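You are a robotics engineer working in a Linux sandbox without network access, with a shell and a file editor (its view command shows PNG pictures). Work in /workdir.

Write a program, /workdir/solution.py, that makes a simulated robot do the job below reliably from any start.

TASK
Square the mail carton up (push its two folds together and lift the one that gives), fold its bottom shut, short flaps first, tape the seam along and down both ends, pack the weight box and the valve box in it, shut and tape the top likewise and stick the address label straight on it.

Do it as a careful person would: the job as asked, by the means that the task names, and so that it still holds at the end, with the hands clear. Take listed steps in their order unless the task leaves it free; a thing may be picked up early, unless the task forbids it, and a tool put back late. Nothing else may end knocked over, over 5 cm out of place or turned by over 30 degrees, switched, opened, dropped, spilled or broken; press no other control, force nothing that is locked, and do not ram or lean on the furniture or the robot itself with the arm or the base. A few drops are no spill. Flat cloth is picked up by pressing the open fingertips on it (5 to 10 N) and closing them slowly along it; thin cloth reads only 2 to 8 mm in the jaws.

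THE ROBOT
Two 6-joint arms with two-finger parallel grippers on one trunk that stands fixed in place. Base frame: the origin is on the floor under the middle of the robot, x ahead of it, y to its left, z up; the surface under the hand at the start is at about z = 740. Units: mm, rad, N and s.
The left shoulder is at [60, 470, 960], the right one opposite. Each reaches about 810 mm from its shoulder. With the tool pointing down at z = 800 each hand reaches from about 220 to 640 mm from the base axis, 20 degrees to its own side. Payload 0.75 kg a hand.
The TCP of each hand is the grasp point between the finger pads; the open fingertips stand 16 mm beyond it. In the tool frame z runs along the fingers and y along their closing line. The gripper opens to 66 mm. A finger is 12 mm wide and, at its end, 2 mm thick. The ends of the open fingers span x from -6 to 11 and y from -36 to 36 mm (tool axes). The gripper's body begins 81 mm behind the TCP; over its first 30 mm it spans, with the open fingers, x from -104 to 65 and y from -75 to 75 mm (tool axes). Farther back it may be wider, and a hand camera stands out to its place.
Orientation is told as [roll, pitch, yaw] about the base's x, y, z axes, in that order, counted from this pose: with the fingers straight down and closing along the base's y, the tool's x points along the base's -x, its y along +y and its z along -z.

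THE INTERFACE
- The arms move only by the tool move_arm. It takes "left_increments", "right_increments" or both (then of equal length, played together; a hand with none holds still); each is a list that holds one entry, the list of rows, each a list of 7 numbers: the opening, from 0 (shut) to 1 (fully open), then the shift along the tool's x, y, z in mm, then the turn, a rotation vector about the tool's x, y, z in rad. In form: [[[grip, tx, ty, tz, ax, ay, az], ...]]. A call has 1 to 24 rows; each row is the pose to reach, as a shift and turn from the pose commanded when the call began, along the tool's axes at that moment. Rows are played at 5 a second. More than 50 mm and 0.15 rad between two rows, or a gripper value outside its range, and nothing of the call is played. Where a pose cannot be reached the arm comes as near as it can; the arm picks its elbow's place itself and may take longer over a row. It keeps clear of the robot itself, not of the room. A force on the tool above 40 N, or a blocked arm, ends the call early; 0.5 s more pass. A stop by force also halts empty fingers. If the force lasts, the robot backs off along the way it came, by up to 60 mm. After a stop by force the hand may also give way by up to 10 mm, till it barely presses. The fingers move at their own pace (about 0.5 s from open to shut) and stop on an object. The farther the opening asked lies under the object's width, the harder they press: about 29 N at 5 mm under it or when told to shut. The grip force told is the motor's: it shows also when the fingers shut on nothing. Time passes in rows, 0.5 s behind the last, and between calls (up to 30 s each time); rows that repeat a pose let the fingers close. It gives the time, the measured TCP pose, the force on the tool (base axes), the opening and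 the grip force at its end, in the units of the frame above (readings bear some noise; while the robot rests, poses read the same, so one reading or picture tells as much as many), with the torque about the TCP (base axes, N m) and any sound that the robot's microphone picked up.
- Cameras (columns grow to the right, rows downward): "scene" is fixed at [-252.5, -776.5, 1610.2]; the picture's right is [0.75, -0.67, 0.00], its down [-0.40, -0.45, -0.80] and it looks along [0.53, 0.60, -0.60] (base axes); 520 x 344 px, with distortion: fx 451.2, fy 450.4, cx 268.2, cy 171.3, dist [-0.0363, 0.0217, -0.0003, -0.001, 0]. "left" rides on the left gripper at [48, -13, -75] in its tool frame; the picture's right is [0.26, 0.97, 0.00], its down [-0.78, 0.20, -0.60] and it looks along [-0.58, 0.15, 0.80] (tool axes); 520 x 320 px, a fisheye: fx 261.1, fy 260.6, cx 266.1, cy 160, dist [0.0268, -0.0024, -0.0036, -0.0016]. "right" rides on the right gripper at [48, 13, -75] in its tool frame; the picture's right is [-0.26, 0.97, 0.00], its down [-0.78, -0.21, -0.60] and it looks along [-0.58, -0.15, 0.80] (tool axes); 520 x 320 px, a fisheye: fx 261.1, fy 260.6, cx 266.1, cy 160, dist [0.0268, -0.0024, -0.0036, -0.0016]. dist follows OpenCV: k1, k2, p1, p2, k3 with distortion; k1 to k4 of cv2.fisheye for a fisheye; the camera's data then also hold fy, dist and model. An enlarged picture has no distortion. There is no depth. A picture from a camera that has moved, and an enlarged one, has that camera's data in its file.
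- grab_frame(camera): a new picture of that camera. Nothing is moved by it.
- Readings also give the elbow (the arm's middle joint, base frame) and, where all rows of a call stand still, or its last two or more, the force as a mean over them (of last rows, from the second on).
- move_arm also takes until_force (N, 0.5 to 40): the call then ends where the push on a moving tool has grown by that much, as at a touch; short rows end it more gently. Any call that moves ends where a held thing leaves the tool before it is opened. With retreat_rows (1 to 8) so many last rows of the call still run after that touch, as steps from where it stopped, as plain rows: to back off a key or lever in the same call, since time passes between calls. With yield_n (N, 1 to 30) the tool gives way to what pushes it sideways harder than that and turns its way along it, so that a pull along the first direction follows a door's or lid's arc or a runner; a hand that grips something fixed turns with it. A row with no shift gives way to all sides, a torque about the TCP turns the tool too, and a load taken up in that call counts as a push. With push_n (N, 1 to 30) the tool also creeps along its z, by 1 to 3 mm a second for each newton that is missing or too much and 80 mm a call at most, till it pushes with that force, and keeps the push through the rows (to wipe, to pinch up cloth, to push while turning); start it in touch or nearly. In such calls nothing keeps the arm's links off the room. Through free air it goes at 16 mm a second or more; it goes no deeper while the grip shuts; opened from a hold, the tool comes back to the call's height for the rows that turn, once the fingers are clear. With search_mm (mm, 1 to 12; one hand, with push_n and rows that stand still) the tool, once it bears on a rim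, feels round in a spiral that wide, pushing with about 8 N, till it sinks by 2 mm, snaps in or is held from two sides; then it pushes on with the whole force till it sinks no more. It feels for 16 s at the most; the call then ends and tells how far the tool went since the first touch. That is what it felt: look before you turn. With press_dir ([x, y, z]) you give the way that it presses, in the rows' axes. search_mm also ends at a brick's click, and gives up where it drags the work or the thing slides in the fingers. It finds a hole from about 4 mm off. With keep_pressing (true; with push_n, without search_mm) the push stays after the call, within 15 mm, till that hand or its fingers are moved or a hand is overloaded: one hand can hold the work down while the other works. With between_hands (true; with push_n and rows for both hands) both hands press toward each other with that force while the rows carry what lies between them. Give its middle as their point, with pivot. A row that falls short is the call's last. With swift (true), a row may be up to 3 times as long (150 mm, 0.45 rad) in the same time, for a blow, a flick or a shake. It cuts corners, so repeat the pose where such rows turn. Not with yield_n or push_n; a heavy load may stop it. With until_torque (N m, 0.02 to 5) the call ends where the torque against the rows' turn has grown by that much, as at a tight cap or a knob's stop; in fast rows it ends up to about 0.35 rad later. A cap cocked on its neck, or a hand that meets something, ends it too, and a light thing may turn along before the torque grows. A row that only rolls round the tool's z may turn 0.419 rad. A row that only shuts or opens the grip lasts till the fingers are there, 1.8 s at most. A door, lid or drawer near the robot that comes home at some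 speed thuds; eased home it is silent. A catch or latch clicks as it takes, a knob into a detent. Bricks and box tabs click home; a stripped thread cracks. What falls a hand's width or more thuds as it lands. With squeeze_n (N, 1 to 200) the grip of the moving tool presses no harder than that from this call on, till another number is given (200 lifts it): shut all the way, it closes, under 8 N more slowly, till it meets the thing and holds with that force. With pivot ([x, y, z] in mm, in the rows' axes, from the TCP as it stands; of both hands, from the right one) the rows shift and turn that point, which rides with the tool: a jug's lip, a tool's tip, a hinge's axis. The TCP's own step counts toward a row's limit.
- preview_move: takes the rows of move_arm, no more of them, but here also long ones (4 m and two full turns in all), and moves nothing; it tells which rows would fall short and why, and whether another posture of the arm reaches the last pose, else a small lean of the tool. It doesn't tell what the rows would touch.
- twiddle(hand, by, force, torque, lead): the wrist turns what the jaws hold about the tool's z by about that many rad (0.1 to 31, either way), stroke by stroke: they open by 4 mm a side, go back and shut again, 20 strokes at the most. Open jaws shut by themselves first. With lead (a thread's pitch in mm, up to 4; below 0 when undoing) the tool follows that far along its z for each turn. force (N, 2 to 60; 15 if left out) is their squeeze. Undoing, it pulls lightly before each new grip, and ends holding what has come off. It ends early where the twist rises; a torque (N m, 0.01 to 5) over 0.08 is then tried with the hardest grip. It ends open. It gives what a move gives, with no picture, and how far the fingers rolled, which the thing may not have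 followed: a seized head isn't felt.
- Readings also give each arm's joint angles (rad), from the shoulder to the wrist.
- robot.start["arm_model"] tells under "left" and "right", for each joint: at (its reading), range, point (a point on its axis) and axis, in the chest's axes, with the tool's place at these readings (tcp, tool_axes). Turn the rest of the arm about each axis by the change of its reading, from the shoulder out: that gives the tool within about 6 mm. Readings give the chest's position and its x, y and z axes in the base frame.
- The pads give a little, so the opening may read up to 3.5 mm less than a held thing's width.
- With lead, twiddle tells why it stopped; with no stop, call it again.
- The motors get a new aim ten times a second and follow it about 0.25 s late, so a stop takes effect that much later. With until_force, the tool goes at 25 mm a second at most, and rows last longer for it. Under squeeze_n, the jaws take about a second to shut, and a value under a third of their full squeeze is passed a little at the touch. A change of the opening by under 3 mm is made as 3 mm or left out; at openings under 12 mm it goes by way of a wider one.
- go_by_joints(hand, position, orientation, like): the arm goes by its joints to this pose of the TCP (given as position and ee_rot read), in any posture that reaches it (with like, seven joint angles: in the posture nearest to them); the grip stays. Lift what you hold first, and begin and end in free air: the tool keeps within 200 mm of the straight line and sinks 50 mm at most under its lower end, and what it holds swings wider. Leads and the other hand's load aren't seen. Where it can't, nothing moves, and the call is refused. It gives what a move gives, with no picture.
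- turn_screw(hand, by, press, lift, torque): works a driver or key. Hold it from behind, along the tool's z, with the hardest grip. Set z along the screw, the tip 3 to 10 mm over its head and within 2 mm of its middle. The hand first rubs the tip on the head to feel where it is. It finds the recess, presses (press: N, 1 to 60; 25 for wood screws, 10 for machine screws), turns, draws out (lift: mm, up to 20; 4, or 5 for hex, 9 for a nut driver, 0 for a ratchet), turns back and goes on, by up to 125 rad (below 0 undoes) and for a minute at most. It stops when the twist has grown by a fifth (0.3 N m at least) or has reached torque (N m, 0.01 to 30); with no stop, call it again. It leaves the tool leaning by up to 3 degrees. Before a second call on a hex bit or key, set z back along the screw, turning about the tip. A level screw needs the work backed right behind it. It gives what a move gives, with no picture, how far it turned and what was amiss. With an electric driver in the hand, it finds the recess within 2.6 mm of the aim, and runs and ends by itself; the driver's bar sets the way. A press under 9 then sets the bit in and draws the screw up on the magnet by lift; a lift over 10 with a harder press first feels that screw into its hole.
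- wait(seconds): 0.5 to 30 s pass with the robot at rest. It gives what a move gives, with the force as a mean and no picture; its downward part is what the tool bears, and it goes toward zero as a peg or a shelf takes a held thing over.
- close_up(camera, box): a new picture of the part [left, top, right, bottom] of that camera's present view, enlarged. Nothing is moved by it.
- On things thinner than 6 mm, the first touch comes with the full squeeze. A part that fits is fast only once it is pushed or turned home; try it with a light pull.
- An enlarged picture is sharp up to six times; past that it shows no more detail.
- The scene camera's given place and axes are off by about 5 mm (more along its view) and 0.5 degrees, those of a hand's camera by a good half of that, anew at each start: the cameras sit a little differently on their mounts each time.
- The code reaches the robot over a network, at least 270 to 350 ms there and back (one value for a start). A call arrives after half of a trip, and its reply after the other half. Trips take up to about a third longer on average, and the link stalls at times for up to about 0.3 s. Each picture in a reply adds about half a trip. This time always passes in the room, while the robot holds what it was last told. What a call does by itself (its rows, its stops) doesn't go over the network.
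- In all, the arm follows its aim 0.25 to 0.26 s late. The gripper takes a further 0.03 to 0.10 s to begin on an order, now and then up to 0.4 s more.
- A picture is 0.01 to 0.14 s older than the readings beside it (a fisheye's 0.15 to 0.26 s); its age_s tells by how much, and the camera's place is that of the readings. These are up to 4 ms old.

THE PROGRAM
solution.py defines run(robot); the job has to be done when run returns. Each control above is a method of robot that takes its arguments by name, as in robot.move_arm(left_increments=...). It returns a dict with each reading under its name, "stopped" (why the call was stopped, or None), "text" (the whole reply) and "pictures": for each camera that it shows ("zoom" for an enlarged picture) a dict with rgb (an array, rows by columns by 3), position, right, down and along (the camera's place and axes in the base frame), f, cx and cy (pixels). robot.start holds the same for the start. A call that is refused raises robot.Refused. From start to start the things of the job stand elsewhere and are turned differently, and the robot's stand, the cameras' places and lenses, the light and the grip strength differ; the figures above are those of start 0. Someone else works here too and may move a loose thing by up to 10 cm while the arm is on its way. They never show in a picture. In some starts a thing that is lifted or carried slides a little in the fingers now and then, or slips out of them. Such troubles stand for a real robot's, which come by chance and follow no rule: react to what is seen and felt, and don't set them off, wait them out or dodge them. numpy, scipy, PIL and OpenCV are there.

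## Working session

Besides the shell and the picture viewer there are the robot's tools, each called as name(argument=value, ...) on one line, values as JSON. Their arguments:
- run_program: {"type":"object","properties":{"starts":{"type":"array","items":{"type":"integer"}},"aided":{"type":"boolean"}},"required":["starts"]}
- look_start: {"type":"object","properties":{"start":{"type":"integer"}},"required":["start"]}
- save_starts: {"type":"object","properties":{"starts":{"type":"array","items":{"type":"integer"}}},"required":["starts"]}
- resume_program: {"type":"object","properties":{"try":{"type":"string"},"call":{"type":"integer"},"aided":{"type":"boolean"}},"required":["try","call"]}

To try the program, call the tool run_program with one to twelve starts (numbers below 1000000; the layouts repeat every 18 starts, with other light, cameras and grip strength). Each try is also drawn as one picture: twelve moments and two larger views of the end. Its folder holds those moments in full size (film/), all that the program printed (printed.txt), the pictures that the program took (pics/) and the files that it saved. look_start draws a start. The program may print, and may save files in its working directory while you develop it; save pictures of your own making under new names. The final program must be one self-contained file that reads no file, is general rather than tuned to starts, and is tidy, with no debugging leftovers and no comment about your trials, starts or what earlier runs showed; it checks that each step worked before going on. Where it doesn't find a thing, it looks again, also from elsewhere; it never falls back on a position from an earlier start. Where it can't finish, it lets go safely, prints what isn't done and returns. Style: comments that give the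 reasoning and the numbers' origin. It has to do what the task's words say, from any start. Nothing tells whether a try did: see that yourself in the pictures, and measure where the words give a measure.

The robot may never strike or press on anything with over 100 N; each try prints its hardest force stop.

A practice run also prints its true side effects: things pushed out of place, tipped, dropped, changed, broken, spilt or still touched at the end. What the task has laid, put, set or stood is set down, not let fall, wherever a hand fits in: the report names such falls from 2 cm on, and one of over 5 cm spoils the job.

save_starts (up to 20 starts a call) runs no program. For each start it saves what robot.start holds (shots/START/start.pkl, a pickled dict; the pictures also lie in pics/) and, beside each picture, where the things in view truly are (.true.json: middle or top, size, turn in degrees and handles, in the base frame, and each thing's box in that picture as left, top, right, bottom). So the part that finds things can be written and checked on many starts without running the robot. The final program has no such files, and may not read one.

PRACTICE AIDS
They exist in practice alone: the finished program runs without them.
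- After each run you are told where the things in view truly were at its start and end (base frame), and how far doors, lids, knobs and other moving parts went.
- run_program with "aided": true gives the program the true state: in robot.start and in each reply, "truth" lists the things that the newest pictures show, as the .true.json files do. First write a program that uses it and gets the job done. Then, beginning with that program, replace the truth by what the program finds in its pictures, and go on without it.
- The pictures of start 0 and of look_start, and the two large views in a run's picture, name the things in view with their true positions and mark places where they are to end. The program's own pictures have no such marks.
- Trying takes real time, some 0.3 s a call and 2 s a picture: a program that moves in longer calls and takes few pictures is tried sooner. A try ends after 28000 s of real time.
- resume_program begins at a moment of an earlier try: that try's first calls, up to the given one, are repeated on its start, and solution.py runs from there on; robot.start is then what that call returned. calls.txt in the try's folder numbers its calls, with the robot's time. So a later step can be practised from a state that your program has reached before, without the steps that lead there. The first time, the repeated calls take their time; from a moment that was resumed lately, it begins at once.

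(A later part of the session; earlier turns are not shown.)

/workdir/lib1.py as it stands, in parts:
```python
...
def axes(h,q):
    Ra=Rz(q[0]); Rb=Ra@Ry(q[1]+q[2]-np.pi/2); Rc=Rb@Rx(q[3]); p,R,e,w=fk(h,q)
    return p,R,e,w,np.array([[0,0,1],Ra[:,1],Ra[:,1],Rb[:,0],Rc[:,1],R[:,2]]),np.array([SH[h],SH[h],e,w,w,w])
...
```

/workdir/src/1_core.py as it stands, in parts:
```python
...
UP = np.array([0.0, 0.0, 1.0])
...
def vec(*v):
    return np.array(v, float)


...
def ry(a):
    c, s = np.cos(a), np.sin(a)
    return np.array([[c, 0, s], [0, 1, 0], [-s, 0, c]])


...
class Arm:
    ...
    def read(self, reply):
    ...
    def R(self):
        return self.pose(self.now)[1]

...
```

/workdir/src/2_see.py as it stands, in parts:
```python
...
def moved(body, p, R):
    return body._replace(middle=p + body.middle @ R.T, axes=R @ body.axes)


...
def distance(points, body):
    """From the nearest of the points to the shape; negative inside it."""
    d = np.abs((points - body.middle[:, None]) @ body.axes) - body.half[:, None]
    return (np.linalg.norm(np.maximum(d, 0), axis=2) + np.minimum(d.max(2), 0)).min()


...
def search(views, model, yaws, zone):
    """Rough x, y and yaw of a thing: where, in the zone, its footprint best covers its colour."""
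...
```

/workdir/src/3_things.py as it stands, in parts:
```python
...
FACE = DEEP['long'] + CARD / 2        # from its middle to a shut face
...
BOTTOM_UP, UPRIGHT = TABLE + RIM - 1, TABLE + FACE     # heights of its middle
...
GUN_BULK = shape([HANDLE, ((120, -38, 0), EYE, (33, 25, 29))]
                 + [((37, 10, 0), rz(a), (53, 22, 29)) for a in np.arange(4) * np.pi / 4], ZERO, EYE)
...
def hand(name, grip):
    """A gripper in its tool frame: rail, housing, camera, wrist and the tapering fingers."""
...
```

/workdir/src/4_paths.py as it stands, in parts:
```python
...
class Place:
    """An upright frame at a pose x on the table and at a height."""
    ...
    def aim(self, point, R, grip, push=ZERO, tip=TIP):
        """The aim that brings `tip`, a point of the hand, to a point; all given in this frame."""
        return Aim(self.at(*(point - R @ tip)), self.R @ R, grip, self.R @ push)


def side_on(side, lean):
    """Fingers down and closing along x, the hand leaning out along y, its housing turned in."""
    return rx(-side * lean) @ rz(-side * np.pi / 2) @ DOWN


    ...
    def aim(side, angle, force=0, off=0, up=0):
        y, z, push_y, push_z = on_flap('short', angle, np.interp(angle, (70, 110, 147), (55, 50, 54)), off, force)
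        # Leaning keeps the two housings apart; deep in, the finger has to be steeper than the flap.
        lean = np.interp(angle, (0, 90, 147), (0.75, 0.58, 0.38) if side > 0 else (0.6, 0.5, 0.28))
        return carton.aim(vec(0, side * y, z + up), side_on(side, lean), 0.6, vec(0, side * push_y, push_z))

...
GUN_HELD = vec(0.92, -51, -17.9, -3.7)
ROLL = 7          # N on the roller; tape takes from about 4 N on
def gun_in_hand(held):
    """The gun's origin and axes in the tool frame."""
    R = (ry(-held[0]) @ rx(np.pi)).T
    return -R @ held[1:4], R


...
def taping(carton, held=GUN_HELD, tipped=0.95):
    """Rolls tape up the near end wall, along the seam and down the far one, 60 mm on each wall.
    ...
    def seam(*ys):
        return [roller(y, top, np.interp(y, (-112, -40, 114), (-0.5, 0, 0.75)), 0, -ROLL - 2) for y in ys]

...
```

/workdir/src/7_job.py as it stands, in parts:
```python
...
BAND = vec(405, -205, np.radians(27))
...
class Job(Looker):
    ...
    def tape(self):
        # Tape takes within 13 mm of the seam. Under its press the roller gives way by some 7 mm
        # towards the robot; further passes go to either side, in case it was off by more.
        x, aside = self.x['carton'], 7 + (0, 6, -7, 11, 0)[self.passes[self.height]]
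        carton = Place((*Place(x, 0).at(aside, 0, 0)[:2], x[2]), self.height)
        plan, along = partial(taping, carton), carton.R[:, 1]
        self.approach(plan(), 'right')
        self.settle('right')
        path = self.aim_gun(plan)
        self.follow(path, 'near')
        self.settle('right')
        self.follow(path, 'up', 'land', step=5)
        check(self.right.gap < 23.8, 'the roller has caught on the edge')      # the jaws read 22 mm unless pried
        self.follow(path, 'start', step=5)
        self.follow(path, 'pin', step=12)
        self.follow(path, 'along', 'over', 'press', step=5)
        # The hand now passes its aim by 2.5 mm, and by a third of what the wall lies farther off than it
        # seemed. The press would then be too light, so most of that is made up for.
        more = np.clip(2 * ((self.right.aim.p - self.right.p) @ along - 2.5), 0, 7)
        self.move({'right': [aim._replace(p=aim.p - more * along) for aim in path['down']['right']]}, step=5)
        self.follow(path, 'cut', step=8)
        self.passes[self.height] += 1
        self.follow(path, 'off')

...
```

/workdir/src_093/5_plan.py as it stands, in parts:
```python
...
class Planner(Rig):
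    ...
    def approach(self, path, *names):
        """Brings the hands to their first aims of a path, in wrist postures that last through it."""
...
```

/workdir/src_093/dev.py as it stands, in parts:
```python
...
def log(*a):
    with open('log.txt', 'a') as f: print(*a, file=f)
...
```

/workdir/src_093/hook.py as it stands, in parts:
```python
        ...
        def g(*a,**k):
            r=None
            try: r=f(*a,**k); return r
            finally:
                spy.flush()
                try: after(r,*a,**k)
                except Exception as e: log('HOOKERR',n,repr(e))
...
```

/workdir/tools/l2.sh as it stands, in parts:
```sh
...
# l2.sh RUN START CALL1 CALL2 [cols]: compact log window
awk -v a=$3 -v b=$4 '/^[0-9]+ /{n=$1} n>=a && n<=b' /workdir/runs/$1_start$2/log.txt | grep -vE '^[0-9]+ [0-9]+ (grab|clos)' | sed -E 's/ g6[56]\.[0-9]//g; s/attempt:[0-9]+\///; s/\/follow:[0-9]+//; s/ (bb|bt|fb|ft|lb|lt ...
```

```bash
cd /workdir && sed -n 195,377p src/1_core.py; grep -n "def taping" -B22 -A62 src/4_paths.py
```

```text
    def point(self, point=TIP):
        """Where a point of the hand is."""
        return self.p + self.R @ point

    def astray(self):
        """Whether the hand is farther off its aim than friction and a load account for."""
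        return np.linalg.norm(self.p - self.aim.p) > 14 or np.linalg.norm(turn_of(self.R.T @ self.aim.R)) > 0.06


def stretched(q):
    """Whether the elbow is so nearly straight that the joints' friction can read as 40 N at the hand."""
    return q[2] - CRANK < 0.85


def margin(q):
    """How far the joints are from the ends of their ranges."""
    return -1.0 if q is None else np.minimum(q - LOW, HIGH - q).min()


class Rig:
    """Moves both arms to true poses in the base frame."""

    def __init__(self, robot):
        self.robot = robot
        self.arms = {name: Arm(name) for name in SIDE}
        self.left, self.right = self.arms.values()
        self.trail = {}           # hand: the rows that it has played since a point to go back to
        self.take(robot.start)
        for arm in self.arms.values():
            arm.restart()
            arm.sent = (arm.sent[0], DOWN)

    def take(self, reply):
        if 'left_position' in reply:
            for arm in self.arms.values():
                arm.read(reply)
        return reply

    def wait(self, seconds):
        self.take(self.robot.wait(seconds=seconds))

    def play(self, tracks, again=4, **options):
        """Plays, for each hand, a list of (joints, opening, push); the lists are equally long."""
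        arms = [self.arms[name] for name in tracks]
        last = [(a.q + a.give(a.q, a.push), a.sense, a.sent) for a in arms]
        rows = []
        for points in zip(*tracks.values()):
            goal = []
            for a, (q, _, push), (before, sense, _) in zip(arms, points, last):
                q = q + a.give(q, push)
                sense = np.clip(sense + (q - before) / 0.002, -1, 1)
                goal.append((q, sense, a.chain(q - a.lag(q, sense) - a.bias)[:2]))
            legs = [(*old[2], new[2][0] - old[2][0], turn_of(old[2][1].T @ new[2][1]))
                    for old, new in zip(last, goal)]
            n = 1 + int(max(max(np.linalg.norm(d) / 49, np.linalg.norm(w) / 0.147) for _, _, d, w in legs))
            rows += [[((p + d * i / n, R @ turn(w * i / n)), new[1], *point)
                      for (p, R, d, w), new, point in zip(legs, goal, points)] for i in range(1, n + 1)]
            last = goal
        for first in range(0, len(rows), 24):
            part = rows[first:first + 24]
            for k, a in enumerate(arms):
                p0, R0 = a.sent
                options[a.name + '_increments'] = [[
                    np.r_[grip, R0.T @ (p - p0), turn_of(R0.T @ R)].tolist()
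                    for (p, R), _, _, grip, _ in (row[k] for row in part)]]
            reply = self.take(self.robot.move_arm(**options))
            if reply['stopped']:
                gaps = [sum(np.abs(r[2] - a.now).max() for a, r in zip(arms, row)) for row in part]
                part = part[:np.argmin(gaps) + 1]
            for k, a in enumerate(arms):
                a.sent, a.sense, a.q, a.grip, a.push = part[-1][k]
                self.trail.get(a.name, []).extend(row[k][2:] for row in part)
            if again and 'force' in (reply['stopped'] or '') and any(stretched(a.now) for a in arms):
                return self.take_up({a.name: [row[k][2:] for row in rows[first + len(part) - 1:]]
                                     for k, a in enumerate(arms)}, again - 1)
            self.go_on(reply)

    def take_up(self, tracks, again):
        """Plays the rest of the tracks after a stop, which has also ended the other hand's push."""
        rows = max(map(len, tracks.values()))
        tracks = {name: tracks.get(name, [(a.q, a.grip, a.push)] * rows) for name, a in self.arms.items()}
        for arm in self.arms.values():
            arm.restart()
        self.play(tracks, again)

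    def go_on(self, reply):
        if reply['stopped']:
            for arm in self.arms.values():
                arm.restart()
            raise Trouble('an arm was stopped on its way')

    def mark(self, *names):
        self.trail = {name: [(self.arms[name].q, self.arms[name].grip, self.arms[name].push)] for name in names}

    def retrace(self):
        """Goes back to the mark the way it came, which is known to be clear."""
        trail, self.trail = self.trail, {}
        if trail:
            rows = max(map(len, trail.values()))
            self.play({name: track[::-1] + track[:1] * (rows - len(track)) for name, track in trail.items()})

    def move(self, paths, step=20, twist=0.12, hold=0, **options):
        """Moves in straight lines through lists of aims, at most `step` mm and `twist` rad a row."""
        paths = {name: [path] if isinstance(path, Aim) else path for name, path in paths.items()}
        here = {name: self.arms[name].aim for name in paths}
        tracks = {name: [(self.arms[name].q,)] for name in paths}
        for aims in zip(*paths.values()):
            legs = {name: (here[name], aim if aim.grip is not None else aim._replace(grip=here[name].grip),
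                           turn_of(here[name].R.T @ aim.R)) for name, aim in zip(paths, aims)}
            bend = min(track[-1][0][2] for track in tracks.values()) - CRANK      # a stretched arm goes slower
            stride = min(step, np.interp(bend, (0.7, 1.2), (10, 20)))
            n = int(np.ceil(max(max(np.linalg.norm(b.p - a.p) / stride, np.linalg.norm(w) / twist,
                                    np.linalg.norm(b.push - a.push) / 4, 1) for a, b, w in legs.values())))
            for name, (a, b, w) in legs.items():
                for t in np.arange(1, n + 1) / n:
                    before = tracks[name][-1][0]
                    q = self.arms[name].joints(Aim(a.p + (b.p - a.p) * t, a.R @ turn(w * t)), before)
                    check(margin(q) > 0.02 and np.abs(q - before).max() < 1, 'a place is out of reach')
                    tracks[name].append((q, b.grip, a.push + (b.push - a.push) * t))
                here[name] = b
        self.play({name: track[1:] + track[-1:] * hold for name, track in tracks.items()}, **options)

    def swing(self, name, way, grip):
        """Goes joint by joint, through free air, along a list of joint readings."""
        track = []
        for start, goal in zip([self.arms[name].q, *way], way):
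            if start[4] * goal[4] < 0:    # rows are poses, and the robot stalls on those with a straight wrist
                self.play({name: track})
                self.flip(name, goal)
                track = []
            else:
                n = 1 + int(np.abs((goal - start) / (0.07, 0.07, 0.07, 0.12, 0.12, 0.14)).max())
                track += [(q, grip, ZERO) for i, q in enumerate(np.linspace(start, goal, 2 * n + 1)[1:])
                          if i % 2 or stretched(q)]
        self.play({name: track})
        self.arrive(name)

    def flip(self, name, q):
        """Bends the wrist over to its other side."""
        arm = self.arms[name]
        p, R = arm.chain(q)[:2]
        reply = self.take(self.robot.go_by_joints(
            hand=name, position=p.tolist(), orientation=Rotation.from_matrix(R @ DOWN).as_euler('xyz').tolist(),
            like=np.insert(q * arm.signs, 2, 0).tolist()))
        self.go_on(reply)
        arm.q, arm.sent, arm.bias = q, (p, R), np.zeros(6)

    def arrive(self, *names):
        """Near its own body the robot falls short without a word and counts on from there."""
        for name in names:
            arm = self.arms[name]
            aim, q = arm.aim, arm.q
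            if arm.astray():      # a stretched arm may only be slow to come to rest
                self.wait(1)
            if arm.astray():
                arm.restart(arm.sense)
                check(np.abs(q - arm.q).max() < 0.3, 'an arm fell short')
                self.play({name: [(arm.q + (q - arm.q) * t, arm.grip, ZERO) for t in (.25, .5, .75, 1)]})
                check(np.linalg.norm(arm.p - aim.p) < 14, 'an arm fell short')

    def settle(self, *names, within=1.5):
        """Works off what the hands stand off their aims. Only in free air: a touch would be learnt."""
        self.arrive(*names)
        for _ in range(4):
            tracks = {}
            for name in names:
                arm = self.arms[name]
                aim = arm.aim
                if max(np.linalg.norm(arm.p - aim.p), 80 * np.linalg.norm(turn_of(arm.R.T @ aim.R))) < within:
                    continue
                error = arm.q - arm.now
                off = np.abs(error) > 0.0012 * within
                # A joint that has to turn back first crosses its friction band, which lag() adds.
                gain = np.where(np.sign(error) * arm.sense > 0.5, 0.9, 0.4)
                arm.bias = np.where(off, np.clip(arm.bias - gain * error, -0.025, 0.025), arm.bias)
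                arm.sense = np.where(off, np.sign(error), arm.sense)
                tracks[name] = [(arm.q, arm.grip, arm.push)]
            if not tracks:
                return
            self.play(tracks)


325-            'lift': chained(at(25, 0), at(60, 0, 0.25), at(100, 0, 0.5), at(150, 0, 0.75))}
326-
327-
328-def gun_turning(x, side, goal, ahead, turned, lean):
329-    """Lifts a fallen gun by the end of its handle till it hangs, and lays it at the goal, right side up.
330-
331-    It pivots in the jaws and on its nose, 288 mm from them. For the sake of reach, the hand may be
332-    `turned` half round, `lean` along the gun at first, and come `ahead` as it rises. It tilts the gun
333-    before setting it down, or the gun would stand on its roller and roll away sideways.
334-    """
335-    def at(pose, side, turned, grip, *points):
336-        return {'right': [Place(pose, GUN_Z + 2).aim(vec(a - 135, -17 * side, up), ry(tilt) @ rz(turned) @ DOWN,
337-                                                     grip, tip=ZERO) for a, up, tilt in points]}
338-
339-    here, there = partial(at, x, side, turned), partial(at, goal, 1, turned + np.pi * (side < 0))
340-    rise = [(ahead * (1 - np.cos(a)), 260 * np.sin(a), lean * np.cos(a)) for a in np.linspace(0.2, np.pi / 2, 5)]
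341-    fall = [(300 * (1 - np.cos(a)), 290 * np.sin(a) - 31, -0.25 * a) for a in np.linspace(1.4, 0.12, 7)]
342-    return {'above': here(0.9, (0, 110, lean)), 'near': here(0.9, (0, 35, lean)), 'grip': here(0.9, (0, 0, lean)),
343-            'lift': here(0, *rise), 'carry': chained(here(0, (ahead, 290, 0)), there(0, (290, 290, -0.35))),
344-            'down': there(0, *fall), 'off': there(0.9, fall[-1], (0, 110, 0))}
345-
346-
347:def taping(carton, held=GUN_HELD, tipped=0.95):
348-    """Rolls tape up the near end wall, along the seam and down the far one, 60 mm on each wall.
349-
350-    The roller would catch on the edges, so it is lifted round them and pressed on only once it
351-    has landed. A press across the gun pries the jaws, so it leans towards each wall as far as the
352-    table and the arm's reach allow; `tipped` by less than 0.9, its blade would meet the far one.
353-    Halfway, when the tape holds the flaps, the left hand makes way and pins the carton beside the seam,
354-    as near its middle as that arm reaches, lest the press on the far wall swing it round.
355-    """
356-    origin, axes = gun_in_hand(held)
357-    wall, top = END + ROLLER_R, FACE + ROLLER_R
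358-
359-    def roller(y, z, lean, push_y=0, push_z=0):
360-        # Under the press the gun leans 2 degrees sideways, and from 5 on it topples in the jaws.
361-        R = rx(-lean) @ ry(-0.035) @ np.array([[0, 0, -1], [0, -1, 0], [-1, 0, 0]])
362-        push = vec(0, push_y, push_z + 2)         # the gun's weight comes to 2 N at the roller
363-        give = 3 * (push @ R[:, 1]) * R[:, 1] + 0.3 * push       # mm a newton, of the jaws and of the card
364-        return carton.aim(vec(0, y, z) + give, R @ axes.T, 0, push, origin + axes @ ROLLER)
365-
366-    def seam(*ys):
367-        return [roller(y, top, np.interp(y, (-112, -40, 114), (-0.5, 0, 0.75)), 0, -ROLL - 2) for y in ys]
368-
369-    def pin(up, force=0):
370-        return carton.aim(vec(70, 50 + up / 2, FACE + 2 + up), ry(0.75) @ side_on(1, 0.82), 0, -force * UP)
371-
372-    return {'show': {'right': [roller(-240, 15, 0)]},
373-            'near': {'right': [roller(-160, 5, -0.82)]},
374-            'up': {'right': [roller(-wall, 5, -0.82), roller(-wall, 5, -0.82, ROLL), roller(-wall, 42, -0.82, ROLL)]},
375-            'land': {'right': [roller(-wall - 4, 42, -0.82), roller(-wall - 2, top + 12, -0.65),
376-                               roller(-112, top + 12, -0.5), roller(-112, top, -0.5), *seam(-106, -91, -76)]},
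377-            'start': {'right': seam(-58, -40)},
378-            'pin': {'left': [carton.aim(vec(0, 45, FACE + 30), side_on(1, 0.85), 1), pin(25), pin(0), pin(0, HOLD)]},
379-            'along': {'right': seam(-14, 12, 38, 64, 90, 115)},
380-            'over': {'right': [roller(115, top, 0.75), roller(124, top + 3, 0.8), roller(wall, top - 3, 0.85),
381-                               roller(wall + 4, 50, tipped), roller(wall + 4, 39, tipped)]},
382-            'press': {'right': [roller(wall, 39, tipped), roller(wall, 39, tipped, -ROLL)]},
383-            'down': {'right': [roller(wall, z, tipped, -ROLL) for z in (39, -1)]},
384-            'cut': {'right': [roller(wall, -1, 0.75, -5), roller(wall + 3, -1, 0.62, -5), roller(155, 0, 0.6),
385-                              roller(155, 40, 0.4), roller(150, 110, 0.2)]},
386-            'off': {'left': [pin(0), pin(60)], 'right': [roller(100, 130, 0), roller(-150, 130, 0)]}}
387-
388-
389-def label_aim(edge, point, pitch, skew, grip):
390-    """The left hand with its fingertips at a point in the frame of the label's free edge."""
391-    return edge.aim(vec(*point), ry(pitch) @ pinching(skew), grip)
392-
393-
394-def peeling(x, skew, pinch=PINCH):
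395-    """Pinches the label's free end, the hand turned by `skew`, and draws it off back and up."""
396-    edge = Place((*Place(x, 0).at(-LABEL_HALF[0], 0, 0)[:2], x[2]), LABEL_Z)
397-
398-    def at(grip, *points):
399-        return {'left': [label_aim(edge, (a, a * np.tan(skew) * (a < -30), z), 0.3, skew, grip) for a, z in points]}
400-
401-    return {'above': at(0.4, (-40, 60)), 'near': at(0.4, (-20, 2)), 'grip': at(0.4, (pinch, -3)),
402-            'peel': at(0, (pinch - 3, 5), (pinch - 9, 20)), 'lift': at(0, (-4, 32), (-20, 60), (-25, 130))}
403-
404-
405-def labelling(carton, across, skew, deeper=0, aside=0):
406-    """Lays the label lengthwise on the flap at `across`, its drooping far end first.
407-
408-    The right hand presses that end and the middle on, the left one lets go, and the right one
409-    presses the last third. It dabs, since a wipe would drag the carton along.
```

```bash
cd /workdir && grep -E "tape:|held|tape lies|TROUBLE|=====.*tape" runs/099_start134/log.txt | sed -E 's/\/follow:32//; s/stopped in//; s/; the commanded pose is now the//' | grep -v "grab\|clos\|settle" | cut -c1-260 | sed -n 18,75p
```

```text
247 648 tape:511 r[252 36 1040] e[-3 0 -4] F[0 10 -1] g21.6 ROLL[-1 140 40] ax[-1 0] est[2 140 38]
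248 650 tape:511 r[262 24 1046] e[1 -2 -8] F[-2 24 -2] g22.9 heard: rip ROLL[2 137 32] ax[0 0] est[2 124 45]
249 653 seal:530/tape:515 r[263 23 1009] e[3 -3 -4] F[-3 7 -1] g22.9 heard: rip ROLL[4 137 -6] ax[0 -1] est[4 123 7]
250 659 tape:516 r[300 -42 1108] e[-3 3 -6] F[0 5 -8] g22.1 heard: snap ROLL[3 171 40] ax[-1 0] est[5 158 41] | K[392 -215 876] y30 t90 bb90 bt-1 fb90 ft3 lb91 lt-0 lw88 rb93
251 662 tape:516 r[319 -75 1176] e[-3 3 -6] F[1 2 -8] g22.1 ROLL[2 164 106] ax[-1 0] est[3 154 105]
252 667 tape:518 l[432 -102 972] e[1 0 -1] F[11 -12 -3] g0.0 r[440 -276 1195] e[0 3 -4] F[-5 -2 -10] g21.8 ROLL[8 -33 129] ax[-1 -1] est[7 -39 127] | K[392 -215 876] y30 t90 bb90 bt-1 fb90 ft2 lb91 lt-0 lw88 rb93
253 670 tape:518 l[427 -91 998] e[2 0 -1] F[9 -12 -1] g0.0 r[491 -368 1199] e[-2 1 0] F[-8 1 -10] g21.8 ROLL[6 -140 131] ax[-1 -1] est[6 -145 131]
@ tape lies True
420 1024 take_box:71 r[315 15 799] e[0 0 0] F[-2 -4 0] g15.1 STOPPED  row 4 (right hand): the held thing left the tool
@ TROUBLE an arm was stopped on its way ['pack:137', 'put_inside:162', 'take_box:71', 'follow:32', 'move:-1323', 'play:-1368', 'go_on:-1354'] 
===== 12 shut and tape the top cpu 93
550 1306 seal:530/tape:502 r[513 -515 968] e[-2 0 -4] F[-7 1 -6] g21.6 ROLL[58 -229 58] ax[50 16] est[-51 -329 163]
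551 1310 seal:530/tape:502 r[544 -438 995] e[-2 -1 -6] F[-8 1 -5] g21.6 ROLL[2 -241 6] ax[1 -3] est[11 -273 189]
552 1311 seal:530/tape:503 r[546 -437 1000] e[0 1 -1] F[2 -2 -7] g21.6 ROLL[5 -239 12] ax[1 -3] est[14 -272 195]
@ held [ 53.4 -56.4 -17.2  -1.7] n 283 w0.00 sig [0.3 0.4 0.1 0.3] est c [ 35.  -17.2  44.2] h [-17.5   0.4 -26.4] true c [ 37.7 -16.4  39.9] h [-17.4   1.7 -35.1]
556 1315 tape:505 r[570 -484 913] e[2 -1 1] F[-9 4 -3] g21.8 ROLL[2 -159 3] ax[2 -2] est[7 -160 6]
557 1316 seal:530/tape:506 r[570 -484 913] e[2 0 1] F[0 0 -1] g21.6 ROLL[4 -156 5] ax[3 -2] est[9 -158 10]
558 1318 seal:530/tape:506 r[568 -484 909] e[-1 0 -3] F[10 -3 -6] g21.6 ROLL[1 -154 3] ax[2 -1] est[6 -156 7]
559 1318 seal:530/tape:506 r[569 -485 911] e[1 -1 -1] F[1 0 -9] g21.6 ROLL[3 -157 3] ax[3 -2] est[6 -159 7]
560 1320 seal:530/tape:506 r[568 -485 911] e[0 -1 -1] F[11 -4 -8] g21.6 ROLL[2 -156 3] ax[3 -1] est[7 -158 8]
561 1324 tape:507 r[551 -453 958] e[-1 -2 -1] F[5 -7 -11] g23.7 heard: rip, snap, rip, snap, rip ROLL[2 -135 29] ax[2 -2] est[5 -124 52]
562 1330 tape:507 r[533 -418 1020] e[-1 0 -1] F[11 -3 -5] g21.8 ROLL[5 -118 69] ax[3 -3] est[5 -116 79]
563 1335 tape:507 r[494 -348 1033] e[-4 0 -1] F[8 -1 6] g22.6 heard: rip, rip ROLL[0 -63 65] ax[2 -2] est[3 -79 62] | K[414 -196 792] y27 t90 bb90 bt90 fb90 ft90 lb90 lt91 lw88 rb90 rt93
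564 1337 tape:507 r[490 -341 1036] e[-3 -1 -2] F[7 -1 5] g22.6 ROLL[0 -58 65] ax[2 -2] est[3 -75 62]
565 1341 tape:509 r[449 -265 1056] e[-4 -3 3] F[-1 -2 -1] g22.6 heard: rip, rip ROLL[-7 -20 64] ax[2 -1] est[1 -37 67]
566 1346 tape:510 l[467 -101 857] e[3 2 1] F[12 -8 22] g0.0 | K[414 -197 792] y27 t90 bb90 bt90 fb90 ft90 lb90 lt91 lw88 rb90 rt93
567 1352 tape:511 r[400 -163 1059] e[1 -6 7] F[-2 -8 8] g21.8 heard: rip, rip ROLL[-6 7 64] ax[1 1] est[6 14 68]
568 1358 tape:511 r[347 -61 1035] e[0 -5 1] F[-1 -8 5] g22.9 heard: rip, rip ROLL[-7 54 63] ax[0 1] est[2 75 58]
569 1362 tape:511 r[312 9 1013] e[1 -4 0] F[-1 -14 4] g22.9 heard: rip, rip ROLL[-7 100 63] ax[1 2] est[2 120 54]
570 1368 tape:511 r[284 56 976] e[-4 -1 -3] F[0 6 -3] g21.6 ROLL[-5 137 41] ax[1 1] est[-1 141 44]
571 1369 tape:511 r[284 56 965] e[-4 -1 -6] F[0 9 -3] g21.6 ROLL[-5 136 32] ax[1 1] est[0 141 35]
572 1371 tape:511 r[291 45 974] e[-2 -1 -7] F[-3 26 -6] g22.9 heard: snap, rip ROLL[3 137 25] ax[0 -1] est[1 128 42]
573 1373 seal:530/tape:515 r[292 43 940] e[-2 -3 -1] F[-5 8 -1] g22.9 heard: rip, snap, rip ROLL[3 136 -9] ax[0 -1] est[1 128 7]
574 1379 tape:516 r[328 -25 1030] e[-2 -2 -5] F[3 12 -2] g22.6 heard: rip, snap ROLL[4 167 34] ax[1 -2] est[0 153 42]
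575 1382 tape:516 r[346 -58 1099] e[-2 0 -4] F[1 3 -8] g22.1 ROLL[8 164 101] ax[1 -3] est[2 152 106]
576 1388 tape:518 l[456 -89 889] e[0 -1 0] F[11 -12 -4] g0.0 r[451 -261 1118] e[-2 1 -3] F[8 6 0] g21.8 ROLL[5 -29 123] ax[1 -2] est[3 -34 128]
577 1391 tape:518 l[451 -76 914] e[1 0 -2] F[12 -11 -4] g0.0 r[500 -358 1122] e[-4 1 1] F[-8 -1 -8] g21.8 ROLL[5 -140 127] ax[1 -3] est[4 -144 132]
@ tape lies False
@ TROUBLE the tape did not take all along ['seal:536', 'check:-1610'] 
632 1526 seal:530/tape:502 r[520 -517 966] e[-1 -1 -6] F[-8 3 -5] g21.6 ROLL[60 -226 61] ax[49 17] est[-44 -333 162]
633 1530 seal:530/tape:502 r[550 -437 994] e[-1 -2 -7] F[-9 1 -6] g21.6 ROLL[-1 -241 8] ax[1 -1] est[18 -273 189]
634 1531 seal:530/tape:503 r[552 -434 999] e[1 1 -2] F[-1 0 -8] g21.6 ROLL[3 -238 13] ax[1 -1] est[22 -272 194]
635 1532 seal:530/tape:503 r[552 -435 996] e[1 1 -4] F[10 -2 -4] g21.6 ROLL[4 -238 10] ax[1 -1] est[21 -272 191]
636 1534 seal:530/tape:503 r[551 -437 1000] e[0 -1 -1] F[2 0 -10] g21.6 ROLL[4 -241 14] ax[1 -2] est[20 -274 195]
637 1535 seal:530/tape:503 r[551 -436 999] e[0 -1 -1] F[2 0 -9] g21.6 ROLL[1 -241 14] ax[1 -1] est[20 -273 194]
@ held [ 51.9 -53.9 -17.3  -5.3] n 261 w0.00 sig [0.3 0.4 0.1 0.3] est c [ 37.5 -17.3  39.1] h [-16.8   0.3 -30.1] true c [ 40.6 -16.2  34.8] h [-17.1   0.5 -38.4]
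641 1539 tape:505 r[577 -481 916] e[2 -2 6] F[-10 4 -3] g21.6 ROLL[9 -163 14] ax[2 -2] est[14 -162 11]
642 1540 seal:530/tape:506 r[576 -480 912] e[1 -1 2] F[0 0 -2] g21.6 ROLL[11 -160 12] ax[3 -2] est[14 -158 10]
643 1541 seal:530/tape:506 r[574 -479 910] e[-1 0 -1] F[2 -1 -1] g21.6 ROLL[9 -159 9] ax[3 -2] est[12 -157 9]
644 1545 tape:507 r[558 -446 953] e[-1 1 -5] F[5 -6 -12] g23.4 heard: rip, snap, rip, snap, rip ROLL[7 -136 32] ax[1 -2] est[11 -121 49]
645 1551 tape:507 r[541 -414 1015] e[-1 0 -5] F[11 -3 -4] g21.8 heard: rip ROLL[7 -123 70] ax[2 -1] est[11 -117 75]
646 1556 tape:507 r[503 -345 1025] e[-2 -2 -8] F[10 -1 3] g22.6 heard: rip, rip ROLL[2 -68 65] ax[2 0] est[7 -83 55]
647 1558 tape:507 r[499 -338 1027] e[-3 -2 -8] F[8 0 4] g22.6 ROLL[2 -62 66] ax[2 -1] est[6 -78 55]
648 1562 tape:509 r[458 -260 1047] e[-3 -3 -4] F[0 -2 -1] g22.6 heard: rip, rip ROLL[2 -24 65] ax[2 0] est[7 -39 60]
649 1568 tape:510 l[468 -86 803] e[0 0 0] F[-3 2 1] g0.0 STOPPED  row 21 (left hand): the held thing left the tool | K[410 -199 792] y29 t90 bb90 bt90 fb90 ft90 lb90 lt91 lw88 rb90 rt93
@ TROUBLE an arm was stopped on its way ['seal:530', 'tape:510', 'follow:32', 'move:-1323', 'play:-1368', 'go_on:-1354'] 
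650 1570 recover:695/back_out:660 r[456 -259 1047] e[0 0 0] F[1 2 1] g22.4 STOPPED  row 1 (left hand): the held thing left the tool
727 1752 seal:530/tape:502 r[523 -515 966] e[-1 2 -5] F[-8 2 -4] g21.6 ROLL[65 -229 62] ax[49 17] est[-38 -333 162]
```

```bash
cd /workdir && cat > tools/snaps.py <<'E'
import re,glob,sys
for d in sorted(sum([glob.glob(f'/workdir/runs/{r}*') for r in sys.argv[1:]],[])):
    try: L=open(d+'/log.txt').read().split('\n')
    except: continue
    for i,l in enumerate(L):
        if l.startswith('====='): step=l.split()[-3]
        if l.startswith('@ held'):
            rows=[]
            for m in L[i+1:]:
                r=re.search(r'g(\d+\.\d) (?:heard: ([a-z, ]*))?ROLL\[([^\]]*)\] ax\[([^\]]*)\] est\[([^\]]*)\]',m)
                if r and 'settle' not in m: rows.append((float(r[1]),(r[2] or '').count('snap'),[int(v) for v in r[3].split()],[int(v) for v in r[5].split()]))
                if m.startswith(('@ tape lies','@ TROUBLE','=====')): res=m[2:22]; break
            if len(rows)<3: continue
            up=rows[1]; far=[r for r in rows if r[2][1]>128 and r[2][1]<142 and r[2][2]<45]; seam=[r[2][0] for r in rows if abs(r[2][1])<110 and r[2][2]<70]
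            print(d.split('/')[-1][:3],d.split('start')[1].rjust(3),step[:3],l[7:32],'up g%.1f s%d'%up[:2],up[2],'seam',min(seam,default=0),max(seam,default=0),'far s%d'%sum(r[1] for r in far),[r[2] for r in far[-2:]],res.replace('tape lies True',''))
E
python3 tools/snaps.py 097 098 099
```

```text
097 102 bot [ 53.1 -48.8 -16.5  -3.5] up g23.0 s0 [2, -135, 29] seam 0 8 far s0 [[8, 136, 33], [12, 136, -2]] 
097 102 top [ 53.5 -49.1 -16.5  -3.8] up g21.8 s0 [8, -158, 10] seam -3 3 far s1 [[-1, 137, 29], [0, 138, -6]] Traceback (most recent call last):
  File "/workdir/tools/snaps.py", line 6, in <module>
    if l.startswith('====='): step=l.split()[-3]
                                   ~~~~~~~~~^^^^
IndexError: list index out of range
```

```bash
cd /workdir && sed -i "s/step=l.split()\[-3\]/step='top' if 'top' in l else 'bot'/; s/up=rows\[1\]; far/up=next((r for r in rows if r[2][1]>-145),rows[1]); far/" tools/snaps.py && python3 tools/snaps.py 097 098 099 | sed -E 's/\[ *([0-9.]+) +(-[0-9.]+) +-[0-9.]+ +(-?[0-9.]+) *\]/\1 \2 \3/; s/, /,/g'
```

```text
097 102 bot 53.1 -48.8 -3.5 up g23.0 s0 [2,-135,29] seam 0 8 far s0 [[8,136,33],[12,136,-2]] 
097 102 top 53.5 -49.1 -3.8 up g23.0 s2 [3,-136,31] seam -3 3 far s1 [[-1,137,29],[0,138,-6]] 
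097 109 bot 53. -52.7 2. up g23.2 s0 [7,-137,31] seam 5 11 far s0 [[5,137,29],[7,136,-7]] 
097 109 top 52. -52.8 -2.4 up g23.2 s2 [8,-136,32] seam -3 3 far s1 [[2,137,32],[2,137,-7]] 
097 110 bot 53.4 -52.7 -4.6 up g23.0 s0 [-1,-136,34] seam -3 4 far s0 [[3,136,40],[3,136,0]] 
097 110 top 53.2 -54. -4.5 up g22.4 s0 [-2,-135,37] seam -6 -1 far s0 [[-2,136,43],[1,137,1]] tape lies False
097 110 top 53. -53.7 -5.6 up g22.8 s0 [4,-135,38] seam 2 5 far s0 [[4,137,42],[4,138,0]] 
097 111 bot 54.2 -51.4 -0.7 up g23.1 s0 [2,-136,32] seam -2 4 far s0 [[3,137,39],[3,136,-5]] 
097 111 top 52.3 -52.7 -4. up g23.5 s2 [-2,-134,33] seam -10 -6 far s1 [[1,137,34],[2,137,-5]] 
097 112 bot 53.6 -50.2 -2.6 up g23.4 s0 [8,-135,30] seam 0 6 far s0 [[3,136,32],[4,137,-6]] 
097 112 top 53. -49. -3. up g23.0 s2 [8,-136,34] seam -3 6 far s0 [[-7,137,39],[-5,137,1]] 
097 113 bot 51.9 -51.6 -2.9 up g23.0 s0 [5,-136,32] seam 4 7 far s0 [[6,137,31],[8,136,-7]] 
097 113 top 52.4 -51.6 -2.2 up g23.0 s0 [6,-136,31] seam -1 4 far s1 [[1,136,34],[2,136,-6]] 
097 114 bot 52.4 -51.2 -4. up g23.0 s0 [7,-136,28] seam 2 7 far s0 [[2,136,30],[4,137,-11]] 
097 114 top 53.3 -50.6 -5.8 up g23.0 s2 [4,-135,32] seam 1 4 far s1 [[3,137,34],[5,137,-6]] 
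097 115 top 51.3 -52.4 -5.3 up g23.2 s2 [2,-135,33] seam -4 2 far s0 [[3,135,37],[4,136,1]] 
097 116 bot 55.2 -48.4 -2.3 up g23.0 s0 [7,-135,34] seam 1 12 far s0 [[15,138,28],[13,135,-9]] 
097 116 top 53.3 -50. -2. up g23.0 s2 [5,-136,32] seam -2 1 far s1 [[7,136,33],[6,136,-3]] 
097 118 bot 52.4 -51.2 -1.3 up g23.7 s0 [4,-135,34] seam -5 3 far s0 [[-3,137,35],[-5,136,-1]] 
097 118 top 51. -51.4 -6.4 up g24.1 s2 [0,-136,30] seam -8 -5 far s1 [[-9,137,27],[-10,139,-13]] 
097 119 bot 54.2 -50. -0.7 up g23.6 s0 [5,-135,30] seam -2 2 far s0 [[5,136,32],[5,136,-5]] 
097 119 top 51.4 -51.7 -4.2 up g23.6 s2 [7,-136,31] seam -4 1 far s1 [[-2,138,33],[-2,136,-5]] 
098 117 bot 54.7 -47.1 -5.4 up g23.1 s0 [5,-135,33] seam 1 6 far s0 [[4,138,29],[5,136,-8]] 
098 117 top 54. -48.9 -2.1 up g23.1 s0 [2,-135,35] seam -7 -1 far s1 [[1,137,32],[4,136,-3]] 
098 120 top 55. -48.9 -2.1 up g22.9 s0 [2,-136,32] seam -2 3 far s1 [[6,137,31],[5,138,-6]] 
098 122 top 52.9 -51.4 -4.7 up g23.1 s1 [2,-135,26] seam -1 3 far s1 [[6,136,32],[6,137,-7]] 
098 123 bot 50.6 -55.7 -6.9 up g22.9 s0 [7,-135,37] seam -1 4 far s0 [[-3,136,39],[1,137,-4]] 
098 123 top 49.1 -57.6 -7.1 up g22.9 s0 [2,-135,40] seam -9 -4 far s1 [[-2,138,35],[-1,136,-5]] 
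098 124 bot 52.2 -53.2 -1.6 up g23.2 s0 [8,-135,33] seam -3 8 far s0 [[-2,138,32],[-2,136,-5]] 
098 124 top 52.7 -54.6 -5.5 up g23.0 s0 [3,-135,36] seam -6 -1 far s1 [[2,136,38],[0,137,-1]] 
098 125 bot 50.7 -51.1 -6.2 up g23.6 s0 [9,-136,32] seam -6 6 far s0 [[-7,137,30],[-8,136,-9]] 
098 125 top 50.4 -52. -6.2 up g23.9 s2 [3,-136,32] seam -6 -1 far s1 [[4,137,33],[-7,139,-12]] 
098 126 bot 53. -51.7 -4.9 up g23.4 s0 [6,-135,32] seam -2 10 far s0 [[16,137,35],[17,137,-4]] 
098 126 top 53.5 -50.4 -2.5 up g23.2 s0 [3,-136,34] seam -5 1 far s1 [[0,139,32],[2,137,-5]] 
098 128 bot 52. -51.9 -1.3 up g22.9 s0 [8,-136,35] seam 6 12 far s0 [[7,138,35],[12,137,-5]] 
098 128 top 52.5 -51.4 -3.4 up g22.9 s0 [3,-136,33] seam -4 2 far s1 [[-1,136,36],[1,137,-8]] 
098 130 bot 54. -49.7 -3.3 up g23.1 s0 [7,-135,34] seam 5 9 far s0 [[0,138,32],[6,137,-6]] 
098 130 top 53.7 -50.7 -4.8 up g23.1 s2 [-2,-135,31] seam -3 0 far s1 [[3,138,37],[7,136,-1]] 
098 132 bot 51.8 -52.6 -1.5 up g23.0 s0 [13,-135,36] seam 5 11 far s0 [[2,138,34],[3,137,-5]] 
098 132 top 52.2 -52.4 -2. up g23.4 s2 [4,-136,32] seam -5 1 far s1 [[8,136,34],[5,136,-4]] 
098 136 bot 50.7 -52. -6.5 up g23.0 s0 [8,-137,30] seam 0 7 far s0 [[-2,135,31],[-2,137,-6]] 
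098 136 top 52. -53.6 -3.9 up g23.2 s0 [-2,-136,34] seam -6 -3 far s1 [[3,136,36],[2,137,-2]] 
099 127 bot 54.8 -58.5 5.1 up g23.2 s0 [8,-137,31] seam 8 10 far s0 [[11,137,33],[14,136,-5]] 
099 127 top 51.9 -58. -1.6 up g23.4 s0 [9,-136,34] seam -6 4 far s1 [[-1,137,35],[-3,136,-5]] 
099 129 bot 52. -51.3 -5. up g22.9 s0 [6,-135,30] seam -1 7 far s0 [[1,137,31],[3,136,-9]] 
099 129 top 51.3 -51.1 -4.9 up g22.9 s0 [4,-136,34] seam -6 -1 far s1 [[6,136,37],[3,137,-2]] 
099 131 bot 50.5 -51.9 0.6 up g23.0 s0 [14,-137,33] seam 8 14 far s0 [[7,138,30],[8,136,-7]] 
099 131 top 51.1 -52.8 -2.2 up g23.2 s0 [5,-135,35] seam -4 5 far s1 [[1,137,38],[3,136,0]] 
099 133 bot 52.1 -51.9 -2.2 up g23.6 s0 [7,-136,30] seam -6 0 far s0 [[-3,138,31],[-4,137,-9]] 
099 133 top 51.1 -52.1 -2.7 up g24.2 s2 [4,-136,30] seam -5 -2 far s1 [[2,137,35],[2,136,-1]] 
099 134 bot 53.8 -51.2 -1.7 up g22.9 s0 [6,-136,32] seam -3 3 far s0 [[2,137,32],[4,137,-6]] 
099 134 top 53.4 -56.4 -1.7 up g23.7 s2 [2,-135,29] seam -7 0 far s2 [[3,137,25],[3,136,-9]] tape lies False
099 134 top 51.9 -53.9 -5.3 up g23.4 s2 [7,-136,32] seam 2 2 far s0 [] TROUBLE an arm was s
099 134 top 52.5 -52.2 -3.9 up g23.4 s2 [6,-136,32] seam 0 3 far s1 [[10,138,28],[8,137,-7]] TROUBLE an arm was s
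099 134 top 52.4 -54.8 -4.6 up g23.4 s2 [-4,-135,33] seam -12 -6 far s1 [[-4,137,28],[-5,137,-11]] 
099 135 bot 54.4 -46.8 -5.2 up g23.1 s0 [0,-135,32] seam 0 4 far s0 [[3,136,33],[5,136,-6]] 
099 135 top 55.4 -49. -1.7 up g23.0 s0 [3,-136,34] seam -4 3 far s1 [[1,137,34],[-2,137,-4]] 
099 137 bot 53.4 -52.1 0.5 up g23.0 s0 [6,-136,35] seam 3 12 far s0 [[20,138,38],[19,137,-2]] tape lies False
099 137 bot 54. -50.4 -1.5 up g23.0 s0 [10,-136,33] seam 5 10 far s0 [[13,136,36],[15,138,1]] TROUBLE an arm was s
099 137 bot 53. -53. 0.1 up g23.2 s0 [2,-135,33] seam -6 1 far s0 [[3,136,34],[3,136,-5]] 
099 137 top 53.5 -54. -0.1 up g23.2 s0 [1,-135,36] seam -5 2 far s1 [[9,135,40],[10,138,-2]] 
099 138 bot 51.6 -48.5 -3.1 up g23.2 s0 [8,-136,28] seam 4 12 far s0 [[6,137,32],[8,137,-8]] 
099 138 top 52.8 -51.3 -1.8 up g23.2 s2 [6,-137,30] seam -1 7 far s1 [[5,137,35],[5,138,-5]] 
099 139 bot 50.3 -51.3 -5.5 up g23.1 s0 [3,-135,35] seam -2 3 far s0 [[-3,138,42],[3,138,-1]] 
099 139 top 52.3 -50.9 -3.4 up g23.1 s0 [2,-136,39] seam -5 1 far s0 [[1,137,6]] 
099 140 bot 54.6 -48. -5.9 up g23.2 s0 [2,-135,35] seam -1 6 far s0 [[11,136,36],[10,136,-2]] 
099 140 top 54.5 -49.2 -4.7 up g23.0 s0 [-1,-136,36] seam -2 0 far s1 [[4,136,38],[3,137,-2]] 
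099 141 top 49.3 -50.7 -7.6 up g23.5 s2 [6,-136,27] seam -8 0 far s1 [[-4,137,34],[-1,138,-8]] 
099 143 bot 50.5 -52.5 -5.7 up g23.1 s0 [2,-136,35] seam -2 2 far s0 [[4,137,38],[6,137,-4]] 
099 143 top 53.4 -52.8 -2.3 up g23.0 s0 [2,-135,37] seam -6 1 far s1 [[-4,137,34],[-6,137,-9]] 
```

```bash
cd /workdir && python3 - <<'E'
p='src/4_paths.py'; s=open(p).read()
s=s.replace("def taping(carton, held=GUN_HELD, tipped=0.95):","def taping(carton, held=GUN_HELD, tipped=0.95, aside=0):")
s=s.replace("return carton.aim(vec(0, y, z) + give, R @ axes.T","return carton.aim(vec(aside, y, z) + give, R @ axes.T")
open(p,'w').write(s)
p='src/7_job.py'; s=open(p).read()
old=s[s.index("        # Tape takes within 13 mm"):s.index("        self.approach(plan(), 'right')")]
new="""        # Tape takes within 13 mm of the seam. Under its press the roller gives way by 3 to 7 mm towards
        # the robot, most on the lower carton; further passes go to either side, in case it was off by more.
        aside = (7 if self.height == UPRIGHT else 3) + (0, -6, 6, 0, 10)[self.passes[self.height]]
        carton = Place(self.x['carton'], self.height)
        plan, along = partial(taping, carton, aside=aside), carton.R[:, 1]
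"""
open(p,'w').write(s.replace(old,new))
E
cat > /tmp/c.py <<'E'
import glob,numpy as np
exec(''.join(open(f).read() for f in sorted(glob.glob('/workdir/src/[1-7]_*.py'))))
c=Place(BAND,UPRIGHT)
for aside in (-3,0,7,13,17):
    P=taping(c,aside=aside); out=[]
    o,ax=gun_in_hand(GUN_HELD)
    def d(l,r):
        pts=l.p+hand('left',l.grip)[1]@l.R.T
        return min(distance(pts,moved(hand('right',0.33)[0],r.p,r.R)),distance(pts,moved(moved(GUN_BULK,o,ax),r.p,r.R)))
    print(aside,[round(d(l,P['start']['right'][-1])) for l in P['pin']['left']],[round(d(P['pin']['left'][-1],r)) for leg in ('along','over','down','cut') for r in P[leg]['right']],[round(d(l,r)) for l,r in zip(*P['off'].values())])
E
python3 /tmp/c.py; cat > tools/pins.py <<'E'
import re,glob,sys,numpy as np
out=[]
for d in sorted(sum([glob.glob(f'/workdir/runs/{r}*') for r in sys.argv[1:]],[])):
    try: L=open(d+'/log.txt').read().split('\n')
    except: continue
    K=None
    for l in L:
        m=re.search(r'K\[(-?\d+) (-?\d+) (\d+)\] y(-?\d+)',l)
        if m: K=np.array(m.groups(),float)
        m=re.search(r'tape:\d+/follow:\d+ l\[(-?\d+) (-?\d+) (\d+)\]',l)
        if m and ' r[' not in l:
            p=np.array(m.groups(),float)-K[:3]; a=np.radians(K[3]); out.append((round(p[0]*np.cos(a)+p[1]*np.sin(a)),round(p[2]),d.split('/')[-1][:3]+'_'+d.split('start')[1],int(K[2])))
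print(sorted(out)[::-1][:12]); print(np.mean([o[0] for o in out]),np.std([o[0] for o in out]))
E
python3 tools/pins.py 094 097 098 099
```

```text
-3 [68, 96, 85, 85] [62, 45, 37, 35, 25, 24, 24, 24, 24, 24, 24, 24, 25, 25, 26, 25, 25, 23] [34, 217]
0 [68, 95, 83, 83] [60, 43, 34, 32, 22, 21, 21, 21, 21, 21, 21, 21, 22, 22, 23, 22, 22, 20] [31, 217]
7 [68, 92, 80, 80] [55, 37, 27, 26, 15, 14, 14, 14, 14, 14, 14, 14, 15, 15, 16, 15, 15, 13] [25, 215]
13 [68, 90, 78, 78] [52, 32, 21, 20, 9, 8, 8, 8, 8, 8, 8, 8, 9, 9, 10, 9, 9, 7] [20, 214]
17 [68, 89, 77, 77] [50, 28, 17, 16, 5, 4, 4, 4, 4, 4, 4, 4, 5, 5, 6, 5, 5, 3] [18, 214]
[(106, 11, '099_134', 792), (102, 63, '094_95', 876), (100, 63, '097_116', 876), (100, 62, '098_123', 792), (99, 63, '099_140', 876), (98, 64, '098_117', 876), (98, 58, '099_134', 792), (96, 63, '099_137', 876), (96, 63, '098_126', 876), (95, 64, '097_110', 792), (94, 64, '097_110', 876), (94, 63, '099_135', 876)]
88.98876404494382 5.104513054993088
```

```bash
cd /workdir && sed -i 's/(0, -6, 6, 0, 10)\[self.passes/(0, 6, -6, 11, 0)[self.passes/' src/7_job.py && python3 - <<'E'
p='src/4_paths.py'; s=open(p).read()
old="        return carton.aim(vec(70, 50 + up / 2, FACE + 2 + up), ry(0.75) @ side_on(1, 0.82), 0, -force * UP)"
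new="        return carton.aim(vec(70 + aside / 3, 50 + up / 2, FACE + 2 + up), ry(0.75) @ side_on(1, 0.82), 0, -force * UP)"
assert old in s; open(p,'w').write(s.replace(old,new))
E
awk 'length>120' src/[1-7]*.py; grep -h "left hand): the held" runs/09[4-9]*/log.txt | sed -E 's/\/follow:32//' | cut -c1-130; bash tools/l2.sh 099 137 371 384 | cut -c1-200
```

```text
385 976 tape:504 l[455 -114 934] e[0 0 0] F[-6 6 0] g0.0 r[360 -108 1185] e[0 0 0] F[-2 -4 -6] g22.1 ROLL[44 147 116] ax[2 -6] est
488 1259 tape:504 l[448 -113 932] e[0 0 0] F[-3 4 0] g0.0 r[351 -102 1179] e[0 0 0] F[2 3 2] g21.8 ROLL[20 142 114] ax[5 4] est[10
594 1536 tape:504 l[446 -113 934] e[0 0 0] F[-4 4 0] g0.0 r[350 -108 1175] e[0 0 0] F[-2 -3 -5] g21.8 ROLL[10 133 103] ax[-1 2] es
702 1814 tape:504 l[453 -116 935] e[0 0 0] F[-8 6 -1] g0.0 r[360 -110 1177] e[0 0 0] F[-2 -5 -7] g22.4 ROLL[35 146 109] ax[1 -3] e
649 1568 tape:510 l[468 -86 803] e[0 0 0] F[-3 2 1] g0.0 STOPPED stopped in row 21 (left hand): the held thing left the tool; the 
650 1570 recover:695/back_out:660 r[456 -259 1047] e[0 0 0] F[1 2 1] g22.4 STOPPED stopped in row 1 (left hand): the held thing le
753 1829 tape:518 l[479 -97 856] e[0 0 0] F[-6 4 0] g0.0 r[384 -112 1100] e[0 0 0] F[-5 -7 -8] g21.8 ROLL[12 120 114] ax[2 -1] est
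383 943 tape:518 l[462 -112 944] e[0 0 0] F[7 -6 2] g0.0 r[374 -128 1191] e[0 0 0] F[-3 -4 -7] g21.8 ROLL[16 124 123] ax[2 -1] est
371 897 tape:507 r[495 -357 1107] e[-2 -3 -5] F[10 -1 5] g22.1 heard: rip, rip ROLL[8 -72 64] ax[1 -1] est[8 -84 58] | K[415 -205 876] y28 t90 bb90 fb90 lb93 lw91 rb94
372 898 tape:507 r[489 -348 1110] e[-3 -2 -4] F[10 0 5] g22.1 ROLL[5 -65 65] ax[1 0] est[7 -78 58]
373 902 tape:509 r[450 -271 1128] e[-2 -3 -2] F[2 -2 -2] g22.0 heard: rip, rip ROLL[5 -23 65] ax[1 -1] est[9 -38 61]
374 908 tape:510 l[463 -110 933] e[0 1 -5] F[6 -5 22] g17.8 | K[412 -207 876] y28 t90 bb90 bt-2 fb90 ft3 lb93 lw91 rb94
375 913 tape:511 r[396 -171 1133] e[-2 -5 3] F[-3 -7 2] g21.8 heard: rip, rip, rip ROLL[8 23 64] ax[1 0] est[9 20 63] | K[411 -207 876] y28 t90 bb90 bt-3 fb90 ft4 lb93 lw
376 919 tape:511 r[345 -71 1115] e[-1 -4 2] F[-2 -12 1] g22.0 heard: rip, rip ROLL[10 71 64] ax[0 0] est[10 79 59]
377 923 tape:511 r[309 0 1091] e[-2 -2 -1] F[-2 -17 0] g22.7 heard: rip, rip ROLL[10 114 63] ax[0 0] est[9 124 52]
378 929 tape:511 r[290 31 1065] e[-5 -1 0] F[2 22 1] g21.8 ROLL[7 144 40] ax[1 -1] est[8 143 40]
379 930 tape:511 r[302 14 1071] e[1 -5 -4] F[1 26 0] g22.7 heard: rip ROLL[13 136 36] ax[1 -1] est[8 120 48]
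380 933 seal:530/tape:515 r[304 11 1039] e[0 -4 4] F[-3 6 -4] g22.7 heard: rip ROLL[15 138 1] ax[1 -2] est[9 119 13]
381 939 tape:516 r[333 -50 1146] e[-4 0 -1] F[0 2 -8] g22.0 heard: snap ROLL[15 170 76] ax[1 -2] est[8 157 77] | K[411 -207 876] y28 t90 bb90 bt-3 fb90 ft4 lb92 lw91 rb93
382 940 tape:516 r[341 -66 1180] e[-6 1 -1] F[1 1 -9] g22.0 ROLL[14 165 109] ax[1 -2] est[8 155 110]
383 943 tape:518 l[462 -112 944] e[0 0 0] F[7 -6 2] g0.0 r[374 -128 1191] e[0 0 0] F[-3 -4 -7] g21.8 ROLL[16 124 123] ax[2 -1] est[8 116 123] STOPPED row 7 (left hand): t
@ TROUBLE an arm was stopped on its way ['seal:530', 'tape:518', 'follow:32', 'move:-1323', 'play:-1368', 'go_on:-1354'] 
384 945 recover:695/back_out:660 r[354 -135 1231] e[0 3 -5] F[-5 -8 -14] g21.8
```

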